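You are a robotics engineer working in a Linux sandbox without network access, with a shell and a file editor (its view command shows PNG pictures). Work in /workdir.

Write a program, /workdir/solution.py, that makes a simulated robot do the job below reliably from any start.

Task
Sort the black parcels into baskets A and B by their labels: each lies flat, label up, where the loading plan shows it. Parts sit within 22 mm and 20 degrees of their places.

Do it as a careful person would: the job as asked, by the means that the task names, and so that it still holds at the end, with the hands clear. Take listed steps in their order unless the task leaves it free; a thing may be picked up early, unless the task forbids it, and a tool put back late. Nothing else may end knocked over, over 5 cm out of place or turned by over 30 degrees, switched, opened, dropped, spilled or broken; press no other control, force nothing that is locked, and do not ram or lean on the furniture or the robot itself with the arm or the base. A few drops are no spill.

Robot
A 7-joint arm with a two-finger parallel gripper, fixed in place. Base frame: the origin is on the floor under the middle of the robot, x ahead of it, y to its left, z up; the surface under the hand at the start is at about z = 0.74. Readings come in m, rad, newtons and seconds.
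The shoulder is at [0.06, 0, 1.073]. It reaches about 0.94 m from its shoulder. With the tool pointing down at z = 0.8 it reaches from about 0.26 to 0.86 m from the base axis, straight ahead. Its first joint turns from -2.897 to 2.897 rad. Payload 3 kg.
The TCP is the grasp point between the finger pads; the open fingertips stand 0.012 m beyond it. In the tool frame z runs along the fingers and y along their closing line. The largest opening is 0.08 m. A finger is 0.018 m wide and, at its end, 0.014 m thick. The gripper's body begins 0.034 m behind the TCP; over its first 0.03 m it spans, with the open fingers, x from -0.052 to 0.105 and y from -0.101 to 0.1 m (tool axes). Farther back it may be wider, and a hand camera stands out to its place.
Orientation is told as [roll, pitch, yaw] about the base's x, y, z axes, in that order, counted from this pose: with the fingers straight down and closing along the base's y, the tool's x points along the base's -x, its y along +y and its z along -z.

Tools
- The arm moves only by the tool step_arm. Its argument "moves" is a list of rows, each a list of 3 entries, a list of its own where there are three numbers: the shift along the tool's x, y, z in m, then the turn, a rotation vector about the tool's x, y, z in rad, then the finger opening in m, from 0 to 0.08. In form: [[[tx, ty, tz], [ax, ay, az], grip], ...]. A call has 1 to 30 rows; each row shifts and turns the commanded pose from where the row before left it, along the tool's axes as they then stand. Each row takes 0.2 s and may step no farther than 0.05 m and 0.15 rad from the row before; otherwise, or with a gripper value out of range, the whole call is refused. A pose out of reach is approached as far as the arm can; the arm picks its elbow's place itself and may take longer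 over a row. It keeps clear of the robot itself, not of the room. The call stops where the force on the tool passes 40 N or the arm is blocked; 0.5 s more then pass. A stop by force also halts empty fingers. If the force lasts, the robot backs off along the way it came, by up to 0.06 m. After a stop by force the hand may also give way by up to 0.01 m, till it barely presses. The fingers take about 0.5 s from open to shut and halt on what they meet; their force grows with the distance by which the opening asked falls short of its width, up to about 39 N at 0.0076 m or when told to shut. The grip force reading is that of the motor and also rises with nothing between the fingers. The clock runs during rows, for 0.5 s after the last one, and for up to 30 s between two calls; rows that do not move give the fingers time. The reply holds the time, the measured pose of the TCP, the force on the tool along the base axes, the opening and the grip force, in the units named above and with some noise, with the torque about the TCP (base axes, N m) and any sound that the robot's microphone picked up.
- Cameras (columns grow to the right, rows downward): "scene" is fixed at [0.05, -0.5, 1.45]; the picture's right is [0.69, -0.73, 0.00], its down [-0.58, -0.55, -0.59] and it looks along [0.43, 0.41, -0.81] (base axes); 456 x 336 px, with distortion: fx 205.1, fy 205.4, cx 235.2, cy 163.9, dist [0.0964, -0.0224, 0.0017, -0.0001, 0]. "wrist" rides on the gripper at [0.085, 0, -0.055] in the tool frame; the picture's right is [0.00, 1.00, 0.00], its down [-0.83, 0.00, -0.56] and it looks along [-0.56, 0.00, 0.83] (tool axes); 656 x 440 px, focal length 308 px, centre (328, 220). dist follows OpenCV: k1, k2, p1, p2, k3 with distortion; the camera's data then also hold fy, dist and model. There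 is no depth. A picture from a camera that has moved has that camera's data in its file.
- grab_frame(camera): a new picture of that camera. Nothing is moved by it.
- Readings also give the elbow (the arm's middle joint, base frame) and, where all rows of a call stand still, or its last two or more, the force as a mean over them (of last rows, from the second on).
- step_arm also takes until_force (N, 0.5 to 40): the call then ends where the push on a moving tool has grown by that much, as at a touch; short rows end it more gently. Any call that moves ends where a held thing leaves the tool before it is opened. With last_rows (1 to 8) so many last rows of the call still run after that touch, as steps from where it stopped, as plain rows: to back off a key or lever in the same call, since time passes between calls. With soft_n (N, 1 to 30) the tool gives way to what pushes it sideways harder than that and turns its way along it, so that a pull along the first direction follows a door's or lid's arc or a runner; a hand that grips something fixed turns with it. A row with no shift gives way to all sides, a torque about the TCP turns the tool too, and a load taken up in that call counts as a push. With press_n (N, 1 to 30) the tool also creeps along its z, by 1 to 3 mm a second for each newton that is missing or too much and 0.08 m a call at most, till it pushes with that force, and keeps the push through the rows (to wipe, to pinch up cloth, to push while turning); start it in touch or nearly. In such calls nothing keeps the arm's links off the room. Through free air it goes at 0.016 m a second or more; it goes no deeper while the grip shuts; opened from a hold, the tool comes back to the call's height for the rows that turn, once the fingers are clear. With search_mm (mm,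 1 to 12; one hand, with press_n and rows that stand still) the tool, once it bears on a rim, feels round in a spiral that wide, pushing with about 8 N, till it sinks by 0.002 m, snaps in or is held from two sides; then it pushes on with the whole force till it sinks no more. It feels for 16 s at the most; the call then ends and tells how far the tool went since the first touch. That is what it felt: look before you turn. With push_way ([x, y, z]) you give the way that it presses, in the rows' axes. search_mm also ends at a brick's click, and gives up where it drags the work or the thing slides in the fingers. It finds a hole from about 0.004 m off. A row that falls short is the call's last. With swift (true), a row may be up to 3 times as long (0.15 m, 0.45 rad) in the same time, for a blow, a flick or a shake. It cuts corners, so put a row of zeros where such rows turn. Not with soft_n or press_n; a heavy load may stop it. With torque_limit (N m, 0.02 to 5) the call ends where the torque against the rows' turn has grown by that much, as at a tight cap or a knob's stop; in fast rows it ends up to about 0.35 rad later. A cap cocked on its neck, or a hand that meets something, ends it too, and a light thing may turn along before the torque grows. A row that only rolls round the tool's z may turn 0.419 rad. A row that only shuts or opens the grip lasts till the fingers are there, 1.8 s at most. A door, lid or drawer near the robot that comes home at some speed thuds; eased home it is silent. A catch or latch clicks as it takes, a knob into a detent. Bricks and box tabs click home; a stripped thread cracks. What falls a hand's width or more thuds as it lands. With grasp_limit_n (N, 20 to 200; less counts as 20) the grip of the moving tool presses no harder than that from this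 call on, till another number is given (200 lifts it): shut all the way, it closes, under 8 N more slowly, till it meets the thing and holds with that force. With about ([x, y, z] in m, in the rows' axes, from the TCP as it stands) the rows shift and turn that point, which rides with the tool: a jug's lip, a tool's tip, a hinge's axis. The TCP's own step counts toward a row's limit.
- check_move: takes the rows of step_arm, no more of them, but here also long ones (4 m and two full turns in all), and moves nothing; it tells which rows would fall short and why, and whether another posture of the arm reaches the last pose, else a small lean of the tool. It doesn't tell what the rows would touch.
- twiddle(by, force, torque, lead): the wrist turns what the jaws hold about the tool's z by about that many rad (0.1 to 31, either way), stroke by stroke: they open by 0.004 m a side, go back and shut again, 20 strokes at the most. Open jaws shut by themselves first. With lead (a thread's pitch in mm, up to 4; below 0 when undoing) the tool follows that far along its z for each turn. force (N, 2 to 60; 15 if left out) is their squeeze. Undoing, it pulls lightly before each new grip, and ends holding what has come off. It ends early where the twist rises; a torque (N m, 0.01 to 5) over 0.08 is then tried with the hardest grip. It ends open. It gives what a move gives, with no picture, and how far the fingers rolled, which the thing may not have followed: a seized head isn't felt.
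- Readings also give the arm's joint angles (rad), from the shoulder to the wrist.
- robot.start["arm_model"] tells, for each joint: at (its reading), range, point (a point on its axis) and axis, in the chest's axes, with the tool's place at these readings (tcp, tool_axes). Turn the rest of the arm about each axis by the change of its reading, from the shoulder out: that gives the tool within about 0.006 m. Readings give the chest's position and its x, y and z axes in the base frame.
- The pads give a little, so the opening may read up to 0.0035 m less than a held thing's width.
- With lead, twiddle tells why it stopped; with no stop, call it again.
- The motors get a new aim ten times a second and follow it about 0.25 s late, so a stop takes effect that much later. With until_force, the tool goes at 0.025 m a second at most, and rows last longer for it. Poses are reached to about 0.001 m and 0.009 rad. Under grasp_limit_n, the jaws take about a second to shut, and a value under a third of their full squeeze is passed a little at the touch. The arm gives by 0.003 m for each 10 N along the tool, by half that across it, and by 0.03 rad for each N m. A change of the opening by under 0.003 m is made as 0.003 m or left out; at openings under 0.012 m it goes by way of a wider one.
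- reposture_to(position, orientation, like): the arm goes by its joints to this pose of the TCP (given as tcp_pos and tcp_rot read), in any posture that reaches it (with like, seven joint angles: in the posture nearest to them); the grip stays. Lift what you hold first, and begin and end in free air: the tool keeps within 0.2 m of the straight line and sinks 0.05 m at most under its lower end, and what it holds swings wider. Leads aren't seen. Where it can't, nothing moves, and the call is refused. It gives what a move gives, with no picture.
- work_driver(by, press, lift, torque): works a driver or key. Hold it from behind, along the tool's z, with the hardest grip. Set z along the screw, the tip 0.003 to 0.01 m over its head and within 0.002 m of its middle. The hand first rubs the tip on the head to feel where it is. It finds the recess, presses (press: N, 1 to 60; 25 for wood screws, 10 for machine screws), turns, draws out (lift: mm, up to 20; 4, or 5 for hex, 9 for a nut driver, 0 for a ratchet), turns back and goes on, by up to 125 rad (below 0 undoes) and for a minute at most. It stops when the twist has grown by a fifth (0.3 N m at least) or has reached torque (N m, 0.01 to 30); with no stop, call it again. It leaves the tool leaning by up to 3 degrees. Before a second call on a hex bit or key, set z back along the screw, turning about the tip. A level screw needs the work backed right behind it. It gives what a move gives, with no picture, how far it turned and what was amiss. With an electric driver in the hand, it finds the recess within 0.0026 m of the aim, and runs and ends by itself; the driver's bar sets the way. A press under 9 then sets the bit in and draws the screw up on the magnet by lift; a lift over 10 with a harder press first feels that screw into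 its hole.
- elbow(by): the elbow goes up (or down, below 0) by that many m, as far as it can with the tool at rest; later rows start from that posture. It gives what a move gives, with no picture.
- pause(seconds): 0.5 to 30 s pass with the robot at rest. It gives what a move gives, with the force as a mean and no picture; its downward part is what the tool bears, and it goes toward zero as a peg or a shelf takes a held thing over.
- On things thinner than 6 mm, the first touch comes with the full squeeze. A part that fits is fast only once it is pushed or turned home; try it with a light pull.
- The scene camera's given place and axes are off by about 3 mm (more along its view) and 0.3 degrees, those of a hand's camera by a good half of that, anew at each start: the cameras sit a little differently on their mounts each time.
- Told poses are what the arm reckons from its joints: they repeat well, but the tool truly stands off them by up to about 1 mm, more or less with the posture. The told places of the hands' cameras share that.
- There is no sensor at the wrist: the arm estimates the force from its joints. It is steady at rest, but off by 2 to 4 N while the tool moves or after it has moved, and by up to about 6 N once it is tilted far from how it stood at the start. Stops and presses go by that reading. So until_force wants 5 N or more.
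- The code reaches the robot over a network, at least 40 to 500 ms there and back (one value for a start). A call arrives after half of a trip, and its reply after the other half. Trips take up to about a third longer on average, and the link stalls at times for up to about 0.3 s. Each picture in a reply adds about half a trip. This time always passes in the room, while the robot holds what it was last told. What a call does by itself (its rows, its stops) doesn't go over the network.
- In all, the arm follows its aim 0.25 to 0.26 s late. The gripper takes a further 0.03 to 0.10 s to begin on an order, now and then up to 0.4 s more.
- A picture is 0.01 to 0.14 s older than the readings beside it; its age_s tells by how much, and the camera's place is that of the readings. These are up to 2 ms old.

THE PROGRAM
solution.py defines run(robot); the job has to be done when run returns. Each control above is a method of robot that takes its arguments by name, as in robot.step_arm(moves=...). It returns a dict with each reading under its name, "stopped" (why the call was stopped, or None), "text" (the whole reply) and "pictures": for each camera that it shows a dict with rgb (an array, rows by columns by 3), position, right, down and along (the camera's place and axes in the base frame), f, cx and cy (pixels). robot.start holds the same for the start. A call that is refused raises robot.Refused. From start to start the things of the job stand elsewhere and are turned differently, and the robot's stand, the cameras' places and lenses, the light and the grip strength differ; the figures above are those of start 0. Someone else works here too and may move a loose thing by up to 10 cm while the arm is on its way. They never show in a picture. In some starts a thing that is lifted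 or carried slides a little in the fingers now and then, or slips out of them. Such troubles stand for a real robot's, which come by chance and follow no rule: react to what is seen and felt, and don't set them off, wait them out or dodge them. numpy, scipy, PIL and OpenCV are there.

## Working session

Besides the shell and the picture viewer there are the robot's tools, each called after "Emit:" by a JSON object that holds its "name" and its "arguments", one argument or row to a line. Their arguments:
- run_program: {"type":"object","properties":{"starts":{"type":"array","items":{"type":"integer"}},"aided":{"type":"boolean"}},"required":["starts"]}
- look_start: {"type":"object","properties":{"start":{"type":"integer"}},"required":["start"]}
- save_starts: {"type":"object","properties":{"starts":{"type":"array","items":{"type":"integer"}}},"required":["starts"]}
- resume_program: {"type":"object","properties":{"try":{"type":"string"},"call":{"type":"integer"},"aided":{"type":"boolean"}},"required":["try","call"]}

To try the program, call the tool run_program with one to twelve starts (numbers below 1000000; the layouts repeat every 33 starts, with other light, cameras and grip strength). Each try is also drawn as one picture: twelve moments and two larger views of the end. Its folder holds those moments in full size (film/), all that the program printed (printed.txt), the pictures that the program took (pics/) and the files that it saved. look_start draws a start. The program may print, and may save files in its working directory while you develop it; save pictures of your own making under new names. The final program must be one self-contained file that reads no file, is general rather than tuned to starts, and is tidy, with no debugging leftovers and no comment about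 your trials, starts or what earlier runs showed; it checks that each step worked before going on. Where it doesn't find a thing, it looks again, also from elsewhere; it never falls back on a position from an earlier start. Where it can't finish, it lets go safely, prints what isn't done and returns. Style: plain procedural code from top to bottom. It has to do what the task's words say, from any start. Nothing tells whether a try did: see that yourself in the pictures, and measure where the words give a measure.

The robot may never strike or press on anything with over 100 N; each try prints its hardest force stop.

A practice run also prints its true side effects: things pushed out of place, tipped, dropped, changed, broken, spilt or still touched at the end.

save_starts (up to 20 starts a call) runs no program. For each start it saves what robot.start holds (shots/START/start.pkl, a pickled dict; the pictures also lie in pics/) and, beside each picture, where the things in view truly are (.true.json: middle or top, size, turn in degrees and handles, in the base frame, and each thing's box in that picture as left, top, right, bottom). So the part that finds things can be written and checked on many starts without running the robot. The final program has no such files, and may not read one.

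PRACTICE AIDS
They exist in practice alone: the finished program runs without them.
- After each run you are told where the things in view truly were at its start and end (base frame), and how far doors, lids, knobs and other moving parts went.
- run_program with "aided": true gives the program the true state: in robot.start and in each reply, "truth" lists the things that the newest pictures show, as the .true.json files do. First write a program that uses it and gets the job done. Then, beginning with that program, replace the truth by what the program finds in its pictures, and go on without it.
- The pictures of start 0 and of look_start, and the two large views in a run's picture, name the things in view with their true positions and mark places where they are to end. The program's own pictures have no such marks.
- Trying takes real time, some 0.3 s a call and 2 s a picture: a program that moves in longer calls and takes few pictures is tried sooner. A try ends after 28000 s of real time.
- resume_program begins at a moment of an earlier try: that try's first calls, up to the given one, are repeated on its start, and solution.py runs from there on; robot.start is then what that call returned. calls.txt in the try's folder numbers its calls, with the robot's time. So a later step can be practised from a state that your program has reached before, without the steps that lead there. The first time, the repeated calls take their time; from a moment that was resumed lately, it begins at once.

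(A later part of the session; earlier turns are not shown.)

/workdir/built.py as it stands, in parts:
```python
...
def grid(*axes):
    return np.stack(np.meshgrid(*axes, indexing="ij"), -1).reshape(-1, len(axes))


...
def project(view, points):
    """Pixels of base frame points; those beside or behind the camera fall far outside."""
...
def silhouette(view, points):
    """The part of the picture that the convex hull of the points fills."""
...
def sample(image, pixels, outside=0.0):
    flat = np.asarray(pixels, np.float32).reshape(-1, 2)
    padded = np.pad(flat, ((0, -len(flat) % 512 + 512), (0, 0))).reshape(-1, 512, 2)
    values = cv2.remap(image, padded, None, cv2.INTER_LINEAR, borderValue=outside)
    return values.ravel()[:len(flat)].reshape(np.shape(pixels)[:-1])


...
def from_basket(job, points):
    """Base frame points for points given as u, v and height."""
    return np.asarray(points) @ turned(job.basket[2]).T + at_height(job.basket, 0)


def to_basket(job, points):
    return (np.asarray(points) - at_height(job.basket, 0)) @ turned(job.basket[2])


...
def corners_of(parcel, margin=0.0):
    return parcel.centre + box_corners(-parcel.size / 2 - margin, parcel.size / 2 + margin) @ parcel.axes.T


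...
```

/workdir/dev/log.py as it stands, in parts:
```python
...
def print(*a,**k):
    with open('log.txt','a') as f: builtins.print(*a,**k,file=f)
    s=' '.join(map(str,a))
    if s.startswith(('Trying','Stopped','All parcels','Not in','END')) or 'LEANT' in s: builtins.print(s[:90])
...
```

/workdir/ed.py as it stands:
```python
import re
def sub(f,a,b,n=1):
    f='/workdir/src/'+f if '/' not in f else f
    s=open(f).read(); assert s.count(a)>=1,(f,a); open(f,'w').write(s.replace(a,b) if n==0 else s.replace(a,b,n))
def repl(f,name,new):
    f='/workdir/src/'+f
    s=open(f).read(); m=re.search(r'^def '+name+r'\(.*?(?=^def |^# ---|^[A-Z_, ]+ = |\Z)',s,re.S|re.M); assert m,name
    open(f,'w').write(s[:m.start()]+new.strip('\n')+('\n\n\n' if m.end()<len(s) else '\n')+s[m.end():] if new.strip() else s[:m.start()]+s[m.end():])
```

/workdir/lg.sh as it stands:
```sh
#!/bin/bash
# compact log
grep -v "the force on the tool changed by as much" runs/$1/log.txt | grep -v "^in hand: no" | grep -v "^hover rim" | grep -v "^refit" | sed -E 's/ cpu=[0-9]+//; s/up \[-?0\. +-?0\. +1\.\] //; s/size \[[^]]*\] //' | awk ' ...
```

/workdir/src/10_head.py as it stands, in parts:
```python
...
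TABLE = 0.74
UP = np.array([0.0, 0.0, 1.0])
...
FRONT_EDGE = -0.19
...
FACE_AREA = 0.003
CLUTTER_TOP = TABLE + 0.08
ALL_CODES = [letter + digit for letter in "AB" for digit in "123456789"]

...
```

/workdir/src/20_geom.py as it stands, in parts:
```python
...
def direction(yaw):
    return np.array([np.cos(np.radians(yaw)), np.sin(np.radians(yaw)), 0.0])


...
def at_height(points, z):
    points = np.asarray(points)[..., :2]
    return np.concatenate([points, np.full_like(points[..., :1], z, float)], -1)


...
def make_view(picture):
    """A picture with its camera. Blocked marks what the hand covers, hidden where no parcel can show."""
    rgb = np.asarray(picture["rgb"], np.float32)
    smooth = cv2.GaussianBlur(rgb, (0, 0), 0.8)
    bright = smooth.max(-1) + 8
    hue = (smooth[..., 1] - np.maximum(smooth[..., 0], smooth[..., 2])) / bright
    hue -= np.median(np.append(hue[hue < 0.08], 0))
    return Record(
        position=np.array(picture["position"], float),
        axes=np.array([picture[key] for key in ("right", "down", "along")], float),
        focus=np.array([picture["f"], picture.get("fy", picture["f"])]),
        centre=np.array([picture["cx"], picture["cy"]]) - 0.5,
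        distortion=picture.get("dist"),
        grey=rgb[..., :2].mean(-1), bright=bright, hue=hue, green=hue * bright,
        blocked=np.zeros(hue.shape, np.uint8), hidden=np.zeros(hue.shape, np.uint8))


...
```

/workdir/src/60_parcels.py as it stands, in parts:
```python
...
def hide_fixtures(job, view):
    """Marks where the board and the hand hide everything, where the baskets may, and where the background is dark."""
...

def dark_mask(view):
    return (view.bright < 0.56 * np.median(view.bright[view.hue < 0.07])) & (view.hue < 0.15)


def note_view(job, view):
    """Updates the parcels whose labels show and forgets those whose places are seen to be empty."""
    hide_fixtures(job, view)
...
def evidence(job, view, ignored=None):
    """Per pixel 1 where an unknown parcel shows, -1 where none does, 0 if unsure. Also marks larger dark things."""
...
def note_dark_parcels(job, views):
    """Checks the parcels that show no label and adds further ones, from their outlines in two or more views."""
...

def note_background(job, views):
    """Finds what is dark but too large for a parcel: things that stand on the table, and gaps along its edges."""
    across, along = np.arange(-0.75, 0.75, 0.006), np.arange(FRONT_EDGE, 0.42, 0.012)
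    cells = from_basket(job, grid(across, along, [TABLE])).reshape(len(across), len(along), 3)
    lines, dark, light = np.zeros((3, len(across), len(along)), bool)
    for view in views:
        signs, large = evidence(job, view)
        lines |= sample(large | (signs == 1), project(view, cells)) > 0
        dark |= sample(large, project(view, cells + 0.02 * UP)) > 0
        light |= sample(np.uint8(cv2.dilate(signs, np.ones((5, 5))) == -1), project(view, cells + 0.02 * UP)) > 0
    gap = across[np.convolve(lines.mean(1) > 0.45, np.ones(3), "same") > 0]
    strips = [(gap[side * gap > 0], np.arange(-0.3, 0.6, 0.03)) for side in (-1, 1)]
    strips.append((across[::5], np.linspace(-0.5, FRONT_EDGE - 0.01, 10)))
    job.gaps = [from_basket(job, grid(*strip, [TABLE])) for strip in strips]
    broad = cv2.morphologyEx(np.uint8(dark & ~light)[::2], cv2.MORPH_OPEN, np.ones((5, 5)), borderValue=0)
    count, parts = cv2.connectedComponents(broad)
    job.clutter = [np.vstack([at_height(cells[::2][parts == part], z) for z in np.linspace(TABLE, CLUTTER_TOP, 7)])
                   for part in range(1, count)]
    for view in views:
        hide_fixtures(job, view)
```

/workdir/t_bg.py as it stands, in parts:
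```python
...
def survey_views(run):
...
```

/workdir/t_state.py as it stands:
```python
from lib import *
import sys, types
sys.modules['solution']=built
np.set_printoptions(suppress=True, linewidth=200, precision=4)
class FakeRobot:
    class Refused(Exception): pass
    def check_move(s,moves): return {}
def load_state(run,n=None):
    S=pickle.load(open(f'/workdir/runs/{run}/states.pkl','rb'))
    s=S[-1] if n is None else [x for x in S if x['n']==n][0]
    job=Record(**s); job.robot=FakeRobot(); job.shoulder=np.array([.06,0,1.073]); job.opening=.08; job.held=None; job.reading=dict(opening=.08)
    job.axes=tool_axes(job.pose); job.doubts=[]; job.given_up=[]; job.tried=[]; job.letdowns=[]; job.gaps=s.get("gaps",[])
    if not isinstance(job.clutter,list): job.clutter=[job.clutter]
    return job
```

View /workdir/v/a.png

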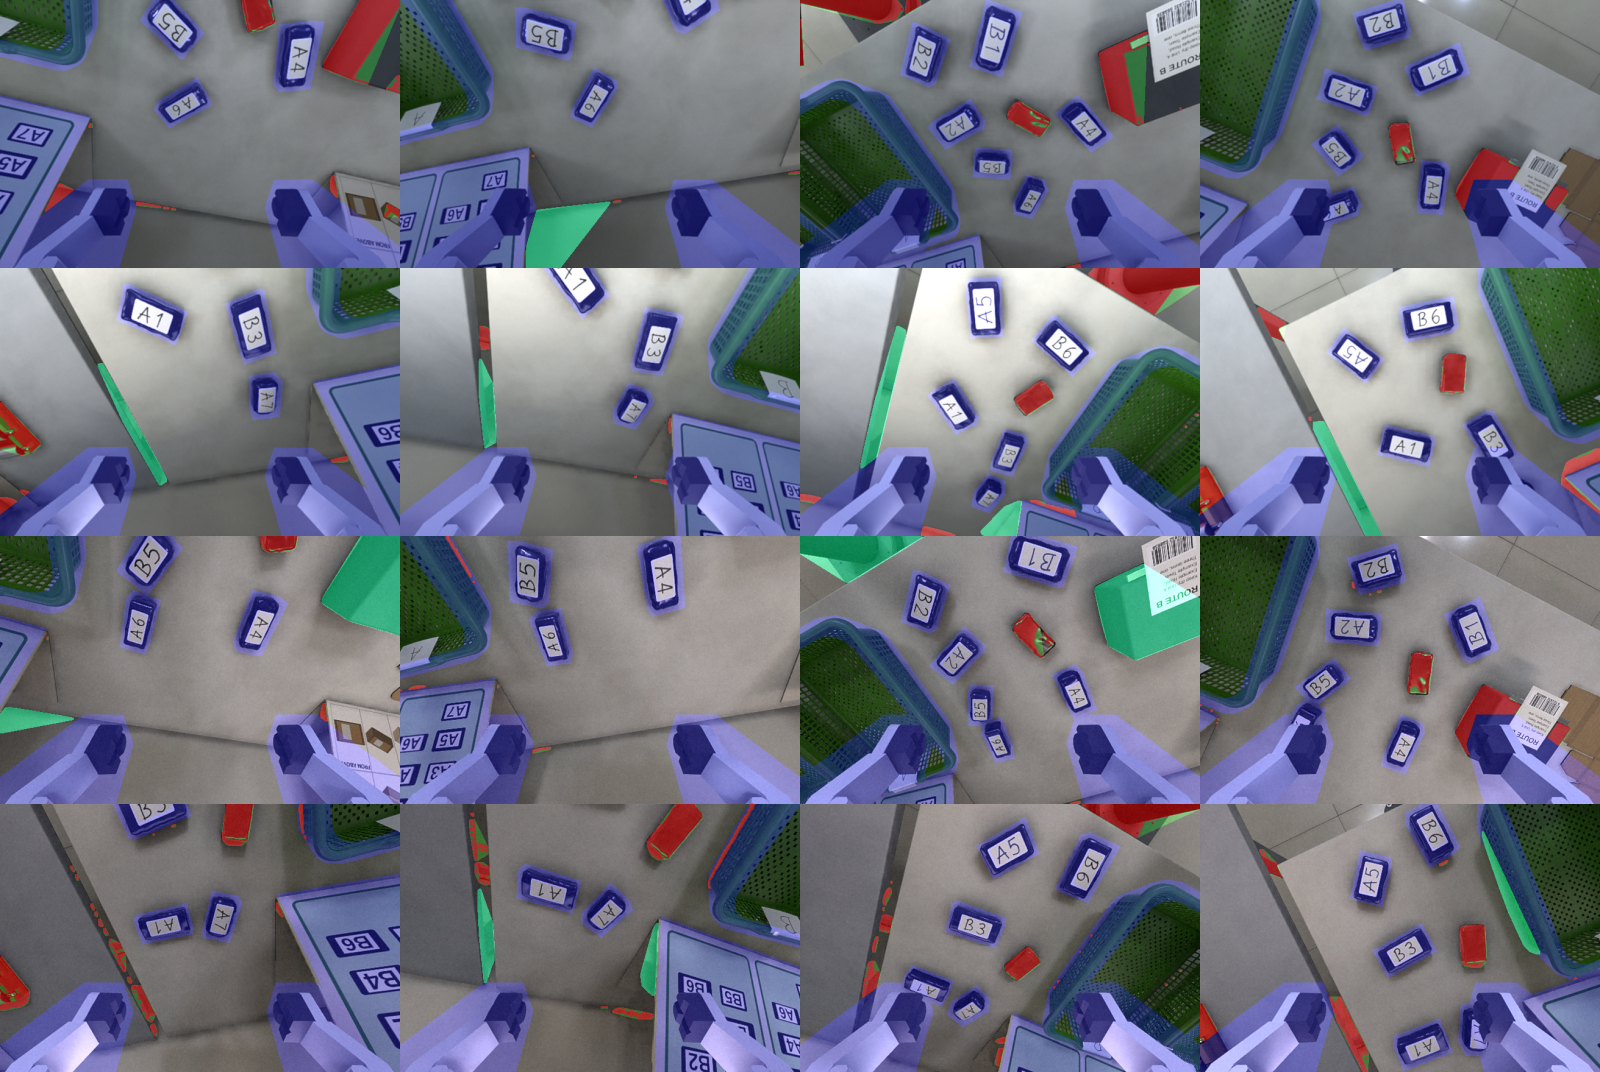

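```bash
cd /workdir && cat > t_st.py <<'E'
from t_bg import *
import glob
def one(run):
    cv2.setNumThreads(1)
    try: job,V=survey_views(run)
    except Exception as e: return f'{run} {e!r}'
    top=from_basket(job,grid(np.arange(-.68,-.578,.005),np.arange(.03,.072,.005),[.814]))
    ring=from_basket(job,np.vstack([grid([-.562],np.arange(-.03,.08,.005),[.74]),grid([-.55],np.arange(-.03,.08,.005),[.74])]))
    out=[]
    for v in (V[0],V[2]):
        m=v.hue<.07; med=np.median(v.bright[m]); rgb=cv2.GaussianBlur(v.rgb.astype(np.float32),(0,0),1.5); mc=np.median(rgb[m],0)
        blue=np.log((rgb[...,2]+8)/(rgb[...,0]+8))-np.log((mc[2]+8)/(mc[0]+8))
        bodies=np.zeros(v.grey.shape,np.uint8)
        for p in job.parcels: bodies|=silhouette(v,corners_of(p,.004))
        px=project(v,top); ok=sample(v.hidden,px,1)==0
        q=project(v,ring); ok2=sample(v.hidden|bodies,q,1)==0
        out.append(f'top {np.quantile(sample(v.bright,px[ok])/med,[.5,.95]).round(2) if ok.any() else None} blue {np.median(sample(blue,px[ok])):.2f} beside {np.quantile(sample(v.bright,q[ok2])/med,[.1,.5]).round(2) if ok2.any() else None} blue {np.median(sample(blue,q[ok2])) if ok2.any() else 0:.2f}')
    return run+' '+' | '.join(out)
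if __name__=='__main__':
    with mp.Pool(2) as p: print('\n'.join(p.map(one,[r[5:] for r in sorted(glob.glob('runs/01[6-9]_*')+glob.glob('runs/02*'))],1)))
E
OMP_NUM_THREADS=1 python3 t_st.py 2>&1 | grep -v Warn
```

```text
016_start7 FileNotFoundError(2, 'No such file or directory')
017_start1 top [0.54 0.55] blue 0.18 beside [0.73 0.91] blue 0.00 | top [0.53 0.54] blue 0.15 beside [0.73 0.92] blue -0.02
017_start3 top [0.56 0.58] blue 0.18 beside [0.68 0.77] blue -0.01 | top [0.55 0.57] blue 0.16 beside [0.69 0.81] blue -0.02
017_start8 top [0.54 0.56] blue 0.17 beside [0.7  0.85] blue 0.01 | top [0.53 0.55] blue 0.14 beside [0.68 0.84] blue 0.00
017_start9 top [0.52 0.54] blue 0.18 beside [0.69 0.87] blue -0.01 | top [0.53 0.56] blue 0.17 beside [0.7  0.88] blue -0.00
018_start11 top [0.52 0.55] blue 0.19 beside [0.78 0.93] blue 0.02 | top [0.53 0.55] blue 0.18 beside [0.77 0.91] blue 0.01
018_start13 top [0.55 0.56] blue 0.16 beside [0.75 0.91] blue 0.01 | top [0.53 0.54] blue 0.12 beside [0.73 0.9 ] blue -0.01
018_start34 top [0.5  0.52] blue 0.16 beside [0.81 0.98] blue 0.02 | top [0.5  0.52] blue 0.14 beside [0.8  0.97] blue 0.01
018_start4 top [0.54 0.57] blue 0.16 beside [0.76 0.93] blue 0.01 | top [0.55 0.58] blue 0.13 beside [0.78 0.95] blue -0.00
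018_start7 top [0.49 0.5 ] blue 0.16 beside [0.73 0.88] blue 0.00 | top [0.5  0.52] blue 0.13 beside [0.75 0.93] blue -0.01
019_start12 top [0.53 0.54] blue 0.19 beside [0.82 1.01] blue 0.03 | top [0.54 0.56] blue 0.17 beside [0.82 1.01] blue 0.01
019_start14 top [0.54 0.56] blue 0.17 beside [0.78 0.93] blue 0.01 | top [0.52 0.54] blue 0.13 beside [0.75 0.9 ] blue -0.01
019_start37 top [0.49 0.5 ] blue 0.17 beside [0.76 0.9 ] blue 0.01 | top [0.52 0.54] blue 0.15 beside [0.82 0.97] blue 0.00
019_start44 top [0.55 0.57] blue 0.18 beside [0.73 0.86] blue 0.01 | top [0.52 0.54] blue 0.14 beside [0.7  0.86] blue -0.01
020_start15 top [0.56 0.57] blue 0.17 beside [0.79 0.94] blue 0.01 | top [0.55 0.57] blue 0.13 beside [0.78 0.94] blue -0.01
020_start16 top [0.56 0.58] blue 0.17 beside [0.8  0.97] blue 0.01 | top [0.53 0.56] blue 0.12 beside [0.74 0.91] blue -0.01
020_start17 top [0.55 0.56] blue 0.17 beside [0.75 0.94] blue -0.02 | top [0.55 0.57] blue 0.17 beside [0.74 0.93] blue -0.03
020_start18 top [0.51 0.52] blue 0.16 beside [0.71 0.85] blue -0.01 | top [0.5  0.53] blue 0.15 beside [0.62 0.74] blue -0.02
020_start19 top [0.47 0.49] blue 0.16 beside [0.71 0.87] blue 0.03 | top [0.48 0.5 ] blue 0.11 beside [0.73 0.91] blue -0.00
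021_start33 top [0.51 0.54] blue 0.17 beside [0.78 0.96] blue -0.00 | top [0.55 0.57] blue 0.17 beside [0.81 0.99] blue 0.00
021_start35 top [0.55 0.57] blue 0.17 beside [0.78 0.94] blue -0.00 | top [0.53 0.55] blue 0.13 beside [0.75 0.92] blue -0.03
021_start38 top [0.56 0.57] blue 0.16 beside [0.77 0.93] blue -0.00 | top [0.54 0.56] blue 0.13 beside [0.73 0.9 ] blue -0.02
021_start39 top [0.52 0.54] blue 0.15 beside [0.79 0.96] blue -0.02 | top [0.52 0.54] blue 0.14 beside [0.81 0.98] blue -0.03
021_start40 top [0.55 0.57] blue 0.17 beside [0.79 0.96] blue 0.01 | top [0.55 0.56] blue 0.14 beside [0.77 0.95] blue -0.01
021_start43 top [0.56 0.57] blue 0.17 beside [0.72 0.76] blue 0.02 | top [0.54 0.56] blue 0.15 beside [0.61 0.8 ] blue 0.00
022_start67 top [0.54 0.56] blue 0.16 beside [0.78 0.95] blue 0.02 | top [0.53 0.55] blue 0.13 beside [0.79 0.95] blue 0.01
022_start69 top [0.59 0.6 ] blue 0.16 beside [0.78 0.9 ] blue 0.00 | top [0.58 0.59] blue 0.14 beside [0.76 0.87] blue -0.01
022_start70 top [0.52 0.53] blue 0.16 beside [0.87 1.06] blue 0.01 | top [0.52 0.55] blue 0.14 beside [0.86 1.03] blue 0.00
022_start74 top [0.49 0.51] blue 0.16 beside [0.79 0.93] blue 0.00 | top [0.51 0.52] blue 0.13 beside [0.82 0.98] blue -0.02
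022_start75 top [0.55 0.57] blue 0.17 beside [0.76 0.9 ] blue 0.01 | top [0.55 0.56] blue 0.13 beside [0.74 0.89] blue -0.01
022_start77 top [0.48 0.5 ] blue 0.19 beside [0.76 0.9 ] blue -0.00 | top [0.5  0.52] blue 0.18 beside [0.79 0.93] blue -0.01
022_start78 top [0.54 0.56] blue 0.15 beside [0.78 0.93] blue 0.01 | top [0.53 0.55] blue 0.12 beside [0.74 0.92] blue 0.00
022_start79 top [0.59 0.6 ] blue 0.18 beside [0.76 0.95] blue -0.01 | top [0.55 0.57] blue 0.15 beside [0.72 0.89] blue -0.02
022_start80 top [0.52 0.54] blue 0.18 beside [0.71 0.88] blue 0.01 | top [0.53 0.55] blue 0.15 beside [0.74 0.91] blue -0.00
022_start81 top [0.55 0.57] blue 0.17 beside [0.82 1.  ] blue -0.00 | top [0.56 0.57] blue 0.18 beside [0.8  0.99] blue 0.01
022_start82 top [0.49 0.51] blue 0.20 beside [0.84 0.98] blue 0.01 | top [0.51 0.53] blue 0.20 beside [0.84 1.  ] blue 0.01
022_start83 top [0.54 0.55] blue 0.17 beside [0.76 0.93] blue -0.01 | top [0.54 0.56] blue 0.16 beside [0.75 0.91] blue -0.02
```

```bash
cd /workdir && python3 - <<'E'
from ed import *
sub('20_geom.py','''    hue -= np.median(np.append(hue[hue < 0.08], 0))
''','''    hue -= np.median(np.append(hue[hue < 0.08], 0))
    blue = np.log((smooth[..., 2] + 8) / (smooth[..., 0] + 8))
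    blue -= np.median(np.append(blue[hue < 0.07], 0))
''')
sub('20_geom.py','green=hue * bright,\n','green=hue * bright, blue=blue,\n')
repl('60_parcels.py','dark_mask','''
def dark_mask(view):
    """Marks what is black like a parcel, or a dark blue-grey like the label feeder."""
    level = view.bright / np.median(view.bright[view.hue < 0.07])
    return (level < np.where(view.blue > 0.08, 0.68, 0.56)) & (view.hue < 0.15)
''')
repl('60_parcels.py','note_background','''
def note_background(job, views):
    """Finds what is dark but too large for a parcel, beyond the parcels: the feeder, and gaps along the table's edges."""
    across, along = np.arange(-0.75, 0.75, 0.006), np.arange(FRONT_EDGE, 0.42, 0.012)
    cells = from_basket(job, grid(across, along, [TABLE])).reshape(len(across), len(along), 3)
    lines, dark, light = np.zeros((3, len(across), len(along)), bool)
    job.clutter, job.gaps = [], []
    for view in views:
        hide_fixtures(job, view)
        signs, large = evidence(job, view)
        lines |= sample(large | (signs == 1), project(view, cells)) > 0
        dark |= sample(large, project(view, cells + 0.02 * UP)) > 0
        light |= sample(np.uint8(cv2.dilate(signs, np.ones((5, 5))) == -1), project(view, cells + 0.02 * UP)) > 0
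    beyond = np.abs(across) > PARCEL_SPREAD
    gap = across[np.convolve(beyond & (lines.mean(1) > 0.45), np.ones(3), "same") > 0]
    strips = [(gap[side * gap > 0], np.arange(-0.3, 0.6, 0.03)) for side in (-1, 1)]
    strips.append((across[::5], np.linspace(-0.5, FRONT_EDGE - 0.01, 10)))
    job.gaps = [from_basket(job, grid(*strip, [TABLE])) for strip in strips]
    broad = np.uint8(dark & ~light & beyond[:, None])[::2]
    count, parts = cv2.connectedComponents(cv2.morphologyEx(broad, cv2.MORPH_OPEN, np.ones((5, 5)), borderValue=0))
    for feet in (cells[::2][parts == part] for part in range(1, count)):
        job.clutter += [np.vstack([at_height(feet, z) for z in np.linspace(TABLE, FEEDER_TOP, 7)]),
                        at_height(feet - LABEL_OVERHANG * direction(job.basket[2] + 90), FEEDER_TOP)]
    for view in views:
        hide_fixtures(job, view)
''')
sub('10_head.py','CLUTTER_TOP = TABLE + 0.08\n','PARCEL_SPREAD = 0.5\nFEEDER_TOP = TABLE + 0.08\nLABEL_OVERHANG = 0.042\n')
E
cat > t_bg2.py <<'E'
from t_bg import *
import glob
def one(run):
    cv2.setNumThreads(1); out=io.StringIO()
    try: job,V=survey_views(run)
    except Exception as e: return f'{run} {e!r}'
    note_background(job,V)
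    s=f"{run} {[((to_basket(job,c).min(0)[:2]*1e3).round().astype(int).tolist(),(to_basket(job,c).max(0)[:2]*1e3).round().astype(int).tolist()) for c in job.clutter[::2]]} {[(round(to_basket(job,c)[:,0].min()*1e3),round(to_basket(job,c)[:,0].max()*1e3)) for c in job.gaps[:2] if len(c)]}"
    if FIT:
        n=len(job.parcels)
        with contextlib.redirect_stdout(out): note_dark_parcels(job,V)
        s+=f' n {n} '+' '.join(str((to_basket(job,p.centre)*1e3).round().astype(int).tolist()) for p in job.parcels[n:])
    return s
FIT=len(sys.argv)>1
if __name__=='__main__':
    with mp.Pool(2) as p: print('\n'.join(p.map(one,[r[5:] for r in sorted(glob.glob('runs/01[7-9]_*')+glob.glob('runs/02*'))],1)))
E
time OMP_NUM_THREADS=1 python3 t_bg2.py fit 2>&1 | grep -v Warn
```

```text
017_start1 [([-690, -22], [-570, 86])] [(558, 594)] n 11 [320, 47, 753] [-448, 38, 753]
017_start3 [([-690, -22], [-558, 86])] [(558, 594)] n 11 [-430, 25, 754] [321, 0, 753]
017_start8 [([-690, -22], [-558, 86])] [(558, 594)] n 11 [290, 10, 753] [-461, -45, 753]
017_start9 [([-678, -22], [-570, 74])] [(558, 600)] n 11 [345, 113, 752] [-452, 9, 753] [-177, 393, 837]
018_start11 [([-678, -22], [-570, 74])] [(558, 600)] n 11 [282, 9, 753] [-459, 8, 753]
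018_start13 [([-690, -22], [-570, 86])] [(552, 600)] n 11 [-422, 57, 753] [367, 21, 752]
018_start34 [([-690, -22], [-570, 86])] [(558, 600)] n 10 [320, 47, 752] [351, 132, 752] [-450, 36, 752]
018_start4 [([-690, -22], [-570, 86])] [(558, 600)] n 11 [369, 17, 753] [-452, -20, 773]
018_start7 [([-690, -22], [-570, 86])] [(558, 594)] n 11 [288, 29, 753] [-419, -9, 753]
019_start12 [([-690, -22], [-570, 86])] [(558, 594)] n 11 [312, 67, 753] [-455, -1, 753]
019_start14 [([-678, -22], [-570, 74])] [(558, 594)] n 11 [340, 24, 752] [-448, -9, 753]
019_start37 [([-690, -34], [-570, 86])] [(558, 600)] n 11 [368, 16, 753] [-453, -21, 773]
019_start44 [([-678, -22], [-570, 74])] [(558, 600)] n 11 [284, 9, 759] [-457, 8, 754]
020_start15 [([-678, -22], [-570, 74])] [(558, 594)] n 11 [-453, 73, 754] [288, -71, 753]
020_start16 [([-678, -22], [-570, 74])] [(558, 600)] n 11 [-407, 46, 753] [328, -8, 752]
020_start17 [([-678, -22], [-570, 86])] [(558, 594)] n 11 [333, 42, 753] [79, 281, 754] [-403, -36, 754]
020_start18 [([-690, -34], [-558, 98])] [(558, 594)] n 11 [285, 33, 753] [-456, -33, 753]
020_start19 [([-690, -22], [-570, 86])] [(558, 600)] n 11 [-463, 26, 753] [338, 2, 753]
021_start33 [([-678, -22], [-570, 74])] [(558, 600)] n 11 [319, 50, 753] [-435, -30, 753]
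021_start35 [([-678, -22], [-570, 74])] [(558, 594)] n 11 [-461, 20, 754] [296, -19, 753]
021_start38 [([-678, -22], [-570, 86])] [(558, 594)] n 11 [-393, 61, 753] [296, 13, 753]
021_start39 [([-702, -34], [-570, 98])] [(558, 594)] n 11 [343, 19, 753] [-467, -34, 759]
021_start40 [([-690, -22], [-570, 86])] [(558, 594)] n 11 [287, 31, 753] [-418, -11, 753]
021_start43 [([-690, -34], [-558, 98])] [(558, 600)] n 11 [353, 59, 753] [-420, -27, 753]
022_start67 [([-678, -22], [-570, 86])] [(558, 594)] n 11 [322, 52, 753] [-449, 41, 753]
022_start69 [([-678, -22], [-570, 74])] [(558, 594)] n 11 [-431, 24, 753] [322, 2, 752]
022_start70 [([-690, -22], [-570, 86])] [(558, 600)] n 11 [369, 18, 753] [-452, -21, 773]
022_start74 [([-690, -22], [-570, 86])] [(558, 600)] n 11 [290, 9, 753] [-463, -43, 754]
022_start75 [([-678, -34], [-570, 74])] [(558, 600)] n 11 [346, 113, 753] [-452, 8, 753]
022_start77 [([-678, -34], [-570, 74])] [(558, 594)] n 11 [281, 7, 754] [-459, 8, 754]
022_start78 [([-690, -22], [-570, 86])] [(558, 594)] n 11 [313, 69, 753] [-455, -1, 754]
022_start79 [([-678, -22], [-570, 74])] [(558, 600)] n 11 [-421, 55, 753] [368, 21, 753]
022_start80 [([-678, -22], [-570, 74])] [(558, 594)] n 11 [340, 23, 753] [-448, -8, 753]
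022_start81 [([-678, -22], [-570, 74])] [(558, 600)] n 11 [-453, 73, 753] [287, -72, 753]
022_start82 [([-678, -22], [-570, 74])] [(558, 594)] n 11 [-409, 48, 754] [327, -11, 753]
022_start83 [([-690, -22], [-570, 86])] [(558, 600)] n 11 [333, 43, 753] [-404, -37, 753]
real	1m22.463s
user	2m40.751s
sys	0m0.928s
```

```bash
cd /workdir && cat t_rand.py; ./lg.sh 022_start77 190 | grep -v short: | sed -n '1,400p' | awk '/A3|None|Trying|stopped|blob|check/' | cut -c1-210 | head -90
```

```text
# dry run of the whole loading loop on random layouts, with perfect sight and no physics
from t_state import *
import time, io, contextlib, multiprocessing as mp
from collections import Counter
B=built; B.STEPS_PER_PARCEL=4
RUNS=['011_start10','011_start2','011_start3','011_start6','012_start0','012_start1','012_start4','012_start5','012_start7']
def first(run):
    S=pickle.load(open(f'runs/{run}/states.pkl','rb')); return load_state(run,S[0]['n'])
BASE=[first(r) for r in RUNS]
SPOTS={c:[] for c in CODES}
for j in BASE:
    for p in j.parcels:
        uv=to_basket(j,p.centre)[:2]
        if abs(uv[0])<.6 and -.2<uv[1]<.4: SPOTS[p.code or ('A3' if uv[0]>0 else 'B4')].append(uv)
def mk(job,code,uv,yaw,state='up'):
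    size=np.array(SIZES[code]); R=turned(job.basket[2]+yaw)
    R=R@dict(up=np.eye(3),down=np.diag([1,-1,-1.]),side=Rotation.from_euler('x',90,degrees=True).as_matrix(),end=Rotation.from_euler('y',90,degrees=True).as_matrix())[state]
    p=Record(code=code if state=='up' else None,true=code,centre=from_basket(job,[*uv,0.]),axes=R,size=size,view=None)
    p.centre[2]=ground_at(job,p.centre)+half_height(p); return p
def layout(seed,wild):
    rng=np.random.default_rng(seed); job=first(RUNS[seed%len(RUNS)]); job.parcels=[]
    for c in CODES: job.places[c].size=np.array(SIZES[c])
    for c in rng.permutation(CODES):
        for k in range(500):
            uv=SPOTS[c][rng.integers(len(SPOTS[c]))]+rng.uniform(-1,1,2)*(.025+k*.0003)
            st='down' if c in('A3','B4') else 'up'
            if wild and rng.random()<.25: st=rng.choice(['down','side','end'])
            p=mk(job,str(c),uv,rng.uniform(-180,180),st)
            if np.linalg.norm(p.centre[:2])<.93 and uv[1]>-.16 and uv[0]<.51 and parcel_clearance(obstacles(job),p)>(.004 if wild else .012) and not in_basket(job,p.centre): break
        job.parcels.append(p)
    job.table=outline_table(job); return job
def move(job,path,step=.04,**k):
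    for a,b in zip([job.pose,*path],path):
        job.rows+=len(between(a,b,step,7))+1
        if not in_reach(job,b): job.reading['stopped']='reach'; return False
    job.pose=np.array(path[-1]); job.axes=tool_axes(job.pose); job.reading['stopped']=None; return True
def feel_towards(job,pose):
    who=sys._getframe(1).f_code.co_name
    left={'put_down':.004,'drag':.008}.get(who,0)
    move(job,[raised(pose,pose[2]+left)]); job.reading['stopped']='touch' if left else None; return left
def set_fingers(job,o):
    job.opening=o; f=sys._getframe(1)
    job.reading['opening']=f.f_locals['grip'].width if f.f_code.co_name=='pick_up' and o==0 else o
def note_view(job,view):
    for p in job.parcels:
        if label_up(p): p.view=view; p.code=p.true
def look_again(job,p):
    set_fingers(job,WIDEST)
    if in_basket(job,p.centre): v=B.view_from(job, from_basket(job, [np.sign(to_basket(job,p.centre)[0]) * BASKET_PITCH / 2, 0, BASKET_FLOOR]), job.pose[3], 22, 0.3)
    else: v=B.view_from(job,p.centre,job.pose[3],25,.24)
    note_view(job,v)
def push(job,step):
    p=step.parcel; pl=job.places[p.code]; B.travel(job,raised(step.poses[0],BASKET_TOP+.005))
    p.centre=from_basket(job,[to_basket(job,p.centre)[0],np.sign(pl.v)*(push_aim(job,p)-np.random.uniform(0,.005)),p.centre[2]])
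def dev_step(job,step):
    if step is None: return
    p=step.parcel; name=step.action.__name__
    if name=='carry' and step.grip.turn: name='turn'
    job.log.append(name); uv=lambda q:(to_basket(job,q[:3])*1e3).round()
    if name!='push': print(name,p.true,uv(p.centre),round(wrap(heading(p.axes[:,0])-job.basket[2])),'r',np.linalg.norm(p.centre[:2]).round(2),'|',[(*uv(q).astype(int).tolist(),round(wrap(q[3]-job.basket[2])),round(q[4])) for q in step.poses])
for n,f in dict(move=move,feel_towards=feel_towards,set_fingers=set_fingers,note_view=note_view,look_again=look_again,push=push,dev_step=dev_step,
    take_view=lambda j:object(),unwind=lambda j:None,refit_dark_parcel=lambda *a:True,check_load=lambda j:None,inspect=lambda *a,**k:None,search=lambda *a,**k:None,check_baskets=lambda *a,**k:None).items(): setattr(B,n,f)
def simulate(job):
    job.log=[]; job.rows=0; job.left=[]; out=io.StringIO(); t=time.time()
    with contextlib.redirect_stdout(out): B.load_baskets(job)
    left=[(p.true,(to_basket(job,p.centre)[:2]*1e3).round().tolist(),round(wrap(heading(p.axes[:,0])-job.basket[2])),round(float(np.linalg.norm(p.centre[:2])),2),p.axes[2].round(1).tolist()) for p in job.parcels if not at_home(job,p)]
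    c=Counter(job.log); c['mishap']=out.getvalue().count('Trying again')
    return left,{k:v for k,v in c.items() if v and k not in('push',)},round(time.time()-t),out.getvalue()
def one(a):
    cv2.setNumThreads(1); r=simulate(layout(*a)); print(a[0],RUNS[a[0]%len(RUNS)][4:],*r[:3],flush=True); return r
def draw(job,f='v/a.png'):
    im=np.full((700,1400,3),255,np.uint8); px=lambda P:np.int32((to_basket(job,P)[...,:2]*[1000,-1000]+[700,450]))
    J=changed(job,parcels=[])
    for q in px(obstacles(J)): cv2.circle(im,tuple(q),1,(0,140,0),-1)
    for p in job.parcels:
        cv2.polylines(im,[cv2.convexHull(px(corners_of(p)))],True,(0,0,0),2); cv2.putText(im,p.code or getattr(p,'true','?').lower(),tuple(px(p.centre)+[-12,5]),0,.55,(0,0,255),1)
    cv2.polylines(im,[px(at_height(job.table[:,0].astype(float),0))],True,(255,0,0),1)
    for r in (.8,.86): cv2.circle(im,tuple(px(np.zeros(3))),int(r*1000),(200,200,200),1)
    cv2.imwrite(f,im)
if __name__=='__main__':
    wild=sys.argv[1]=='w'
    if len(sys.argv)==3:
        job=layout(int(sys.argv[2]),wild); draw(job); r=simulate(job); print(r[3],*r[:3]); draw(job,'v/b.png')
    else:
        with mp.Pool(2) as p: R=p.map(one,[(s,wild) for s in range(int(sys.argv[2]),int(sys.argv[3]))],1)
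        print('failed',sum(bool(r[0]) for r in R),'of',len(R))
   merits 0.69 0.68 blob [280.   9. 752.] [ 0.  0. -1.] [66. 36. 24.] 3.0 0.94
   merits 0.63 0.59 blob [-458.    7.  753.] [ 0.  0. -1.] [74. 35. 27.] 2.9 0.87
   merits 0.02 -0.01 blob [-136.  250.  759.] [0. 1. 0.] [66. 38. 25.] 2.1 0.27
   merits 0.15 0.18 blob [-104.  349.  753.] [ 0.  0. -1.] [66. 37. 27.] 1.4 0.38
   #312 stopped: stopped in row 6: the held thing left the tool; the commanded pose is now the measured one [0.7024, 0.1433, 0.8705] [-0.3, 1.1, 0.6]
Trying again: a move ended early (stopped in row 6: the held thing left the tool; the commanded pose is now the measured one).
== #393 t=596 n=13 carry None [-458.    8.  753.] yaw -111 up [ 0.  0. -1.] | [(-450, 28, 759, 69, 45), (-427, -30, 798, 69, -45)]
== #417 t=638 n=13 carry None [-424.  -25.  777.] yaw -154 up [-1.  0.  0.] | [(-422, -20, 798, -112, -45), (-383, -70, 759, -112, 45)]
Trying again: a parcel is not where it was.
== #544 t=839 n=13 carry None [280.   8. 752.] yaw 84 up [ 0.  0. -1.] | [(280, 8, 759, -6, 35), (-375, 0, 759, 114, 35)]
   #555 stopped: stopped in row 5: the held thing left the tool; the commanded pose is now the measured one [0.4584, -0.4092, 0.9005] [-0.4, 1.0, -0.1]
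Trying again: a move ended early (stopped in row 5: the held thing left the tool; the commanded pose is now the measured one).
Trying again: the parcel is no longer held as it was.
   merits 0.28 0.25 blob [246.  -2. 759.] [0. 1. 0.] [66. 38. 27.] 2.7 0.68
== #587 t=892 n=13 drag None [246.  -2. 759.] yaw -92 up [0. 1. 0.] | [(252, -2, 793, 180, -32), (313, 33, 793, 180, -32)]
Trying again: the hand has no clear way.
   merits 0.36 0.35 blob [241.  -6. 754.] [ 0.  0. -1.] [66. 38. 27.] 3.0 0.79
== #628 t=968 n=13 drag None [241.  -6. 754.] yaw -91 up [ 0.  0. -1.] | [(249, -6, 782, 0, 39), (284, -6, 782, 0, 39)]
Trying again: a parcel is not where it was.
   merits 0.37 0.36 blob [241.  -5. 753.] [ 0.  0. -1.] [67. 38. 27.] 2.7 0.79
== #652 t=1008 n=13 drag None [241.  -5. 753.] yaw 89 up [ 0.  0. -1.] | [(249, -5, 782, 0, 39), (284, -5, 782, 0, 39)]
Trying again: a parcel is not where it was.
   merits 0.37 0.37 blob [241.  -6. 753.] [ 0.  0. -1.] [66. 38. 27.] 2.4 0.78
== #676 t=1049 n=13 drag None [241.  -6. 753.] yaw 90 up [ 0.  0. -1.] | [(248, -53, 782, 0, 39), (283, -53, 782, 0, 39)]
Trying again: a parcel is not where it was.
   merits 0.33 0.32 blob [241.  -7. 754.] [ 0.  0. -1.] [67. 38. 27.] 2.1 0.77
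== #700 t=1090 n=13 drag None [241.  -7. 754.] yaw 88 up [ 0.  0. -1.] | [(249, -54, 782, 0, 39), (284, -54, 782, 0, 39)]
Trying again: a parcel is not where it was.
   merits 0.32 0.34 blob [245.  -8. 759.] [0. 1. 0.] [66. 38. 28.] 1.8 0.77
== #724 t=1130 n=13 drag None [245.  -8. 759.] yaw -92 up [0. 1. 0.] | [(252, -55, 793, 180, -32), (435, -6, 793, 180, -32)]
Trying again: the hand has no clear way.
   merits 0.32 0.29 blob [246.  -9. 759.] [0. 1. 0.] [66. 38. 28.] 1.7 0.76
== #765 t=1195 n=13 drag None [246.  -9. 759.] yaw -90 up [0. 1. 0.] | [(252, -56, 793, -180, -32), (435, -7, 793, -180, -32)]
Trying again: the hand has no clear way.
   merits 0.34 0.3 blob [246.  -9. 759.] [0. 1. 0.] [66. 38. 28.] 1.8 0.77
== #806 t=1261 n=13 drag None [246.  -9. 759.] yaw -92 up [0. 1. 0.] | [(252, -69, 793, 0, 32), (435, -20, 793, 0, 32)]
Trying again: a parcel is not where it was.
   merits 0.32 0.3 blob [241.  -7. 754.] [ 0.  0. -1.] [66. 37. 27.] 1.5 0.78
== #830 t=1298 n=13 drag None [241.  -7. 754.] yaw 90 up [ 0.  0. -1.] | [(249, 40, 782, 0, 39), (284, 40, 782, 0, 39)]
Trying again: a parcel is not where it was.
   merits 0.3 0.19 blob [242.  -1. 753.] [ 0.  0. -1.] [66. 38. 27.] 1.7 0.62
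== #875 t=1368 n=13 drag None [242.  -1. 753.] yaw -94 up [ 0.  0. -1.] | [(248, 47, 782, 180, -32), (309, 82, 782, 180, -32)]
Trying again: the hand has no clear way.
   merits 0.17 0.27 blob [-71.  29. 765.] [-0.03  0.72  0.69] [67. 38. 27.] 1.8 0.62
== #935 t=1466 n=13 drag None [-71.  29. 765.] yaw -2 up [-0.03  0.72  0.69] | [(-71, 29, 796, 180, 0), (-90, 24, 796, 180, 0)]
   merits 0.3 0.21 blob [242.  -1. 753.] [ 0.  0. -1.] [66. 38. 27.] 1.7 0.63
== #1020 t=1602 n=13 drag None [242.  -1. 753.] yaw -93 up [ 0.  0. -1.] | [(249, 46, 782, 0, 39), (310, 81, 782, 0, 39)]
Trying again: a parcel is not where it was.
   merits 0.3 0.23 blob [242.   0. 753.] [ 0.  0. -1.] [66. 38. 27.] 1.7 0.62
== #1067 t=1681 n=13 drag None [242.   0. 753.] yaw -93 up [ 0.  0. -1.] | [(248, 0, 782, -180, -32), (309, 35, 782, -180, -32)]
   #1075 stopped: stopped in row 5: the force on the tool passed its limit at 90 N (the readings are from after the stop); the commanded pose is now the measured one [0.4478, -0.3801, 0.8315
Trying again: a move ended early (stopped in row 5: the force on the tool passed its limit at 90 N (the readings are from after the stop); the commanded pose is now the measured one).
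   merits 0.12 0.11 blob [247. -21. 773.] [-1.  0.  0.] [66. 38. 27.] 1.3 0.78
== #1096 t=1745 n=13 carry None [247. -21. 773.] yaw 179 up [-1.  0.  0.] | [(247, -21, 790, -1, 48), (-375, 25, 790, 89, 48)]
Trying again: a parcel is not where it was.
   merits 0.3 0.22 blob [242.  -8. 753.] [ 0.  0. -1.] [66. 37. 27.] 1.7 0.63
== #1154 t=1833 n=13 drag None [242.  -8. 753.] yaw -93 up [ 0.  0. -1.] | [(251, 39, 782, -1, 39), (312, 74, 782, -1, 39)]
Trying again: a parcel is not where it was.
   merits 0.25 0.2 blob [245. -17. 759.] [0. 1. 0.] [66. 38. 28.] 1.4 0.72
== #1317 t=2084 n=13 drag None [245. -18. 759.] yaw -94 up [0. 1. 0.] | [(251, -18, 793, 179, -32), (371, -18, 793, 179, -32)]
Trying again: the hand has no clear way.
   merits 0.11 0.07 blob [249.  -6. 759.] [0. 1. 0.] [66. 38. 24.] 1.7 0.56
   #1469 stopped: stopped in row 4: the held thing left the tool; the commanded pose is now the measured one [0.6741, -0.4618, 0.8707] [-1.3, 1.4, -2.5]
Trying again: a move ended early (stopped in row 4: the held thing left the tool; the commanded pose is now the measured one).
== #1588 t=2491 n=13 drag None [248.  -6. 759.] yaw -91 up [0. 1. 0.] | [(255, -6, 793, -1, 32), (375, -6, 793, -1, 32)]
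Trying again: a parcel is not where it was.
== #1700 t=2658 n=12 check
== #1725 t=2694 n=12 check
Not in place: A3.
```

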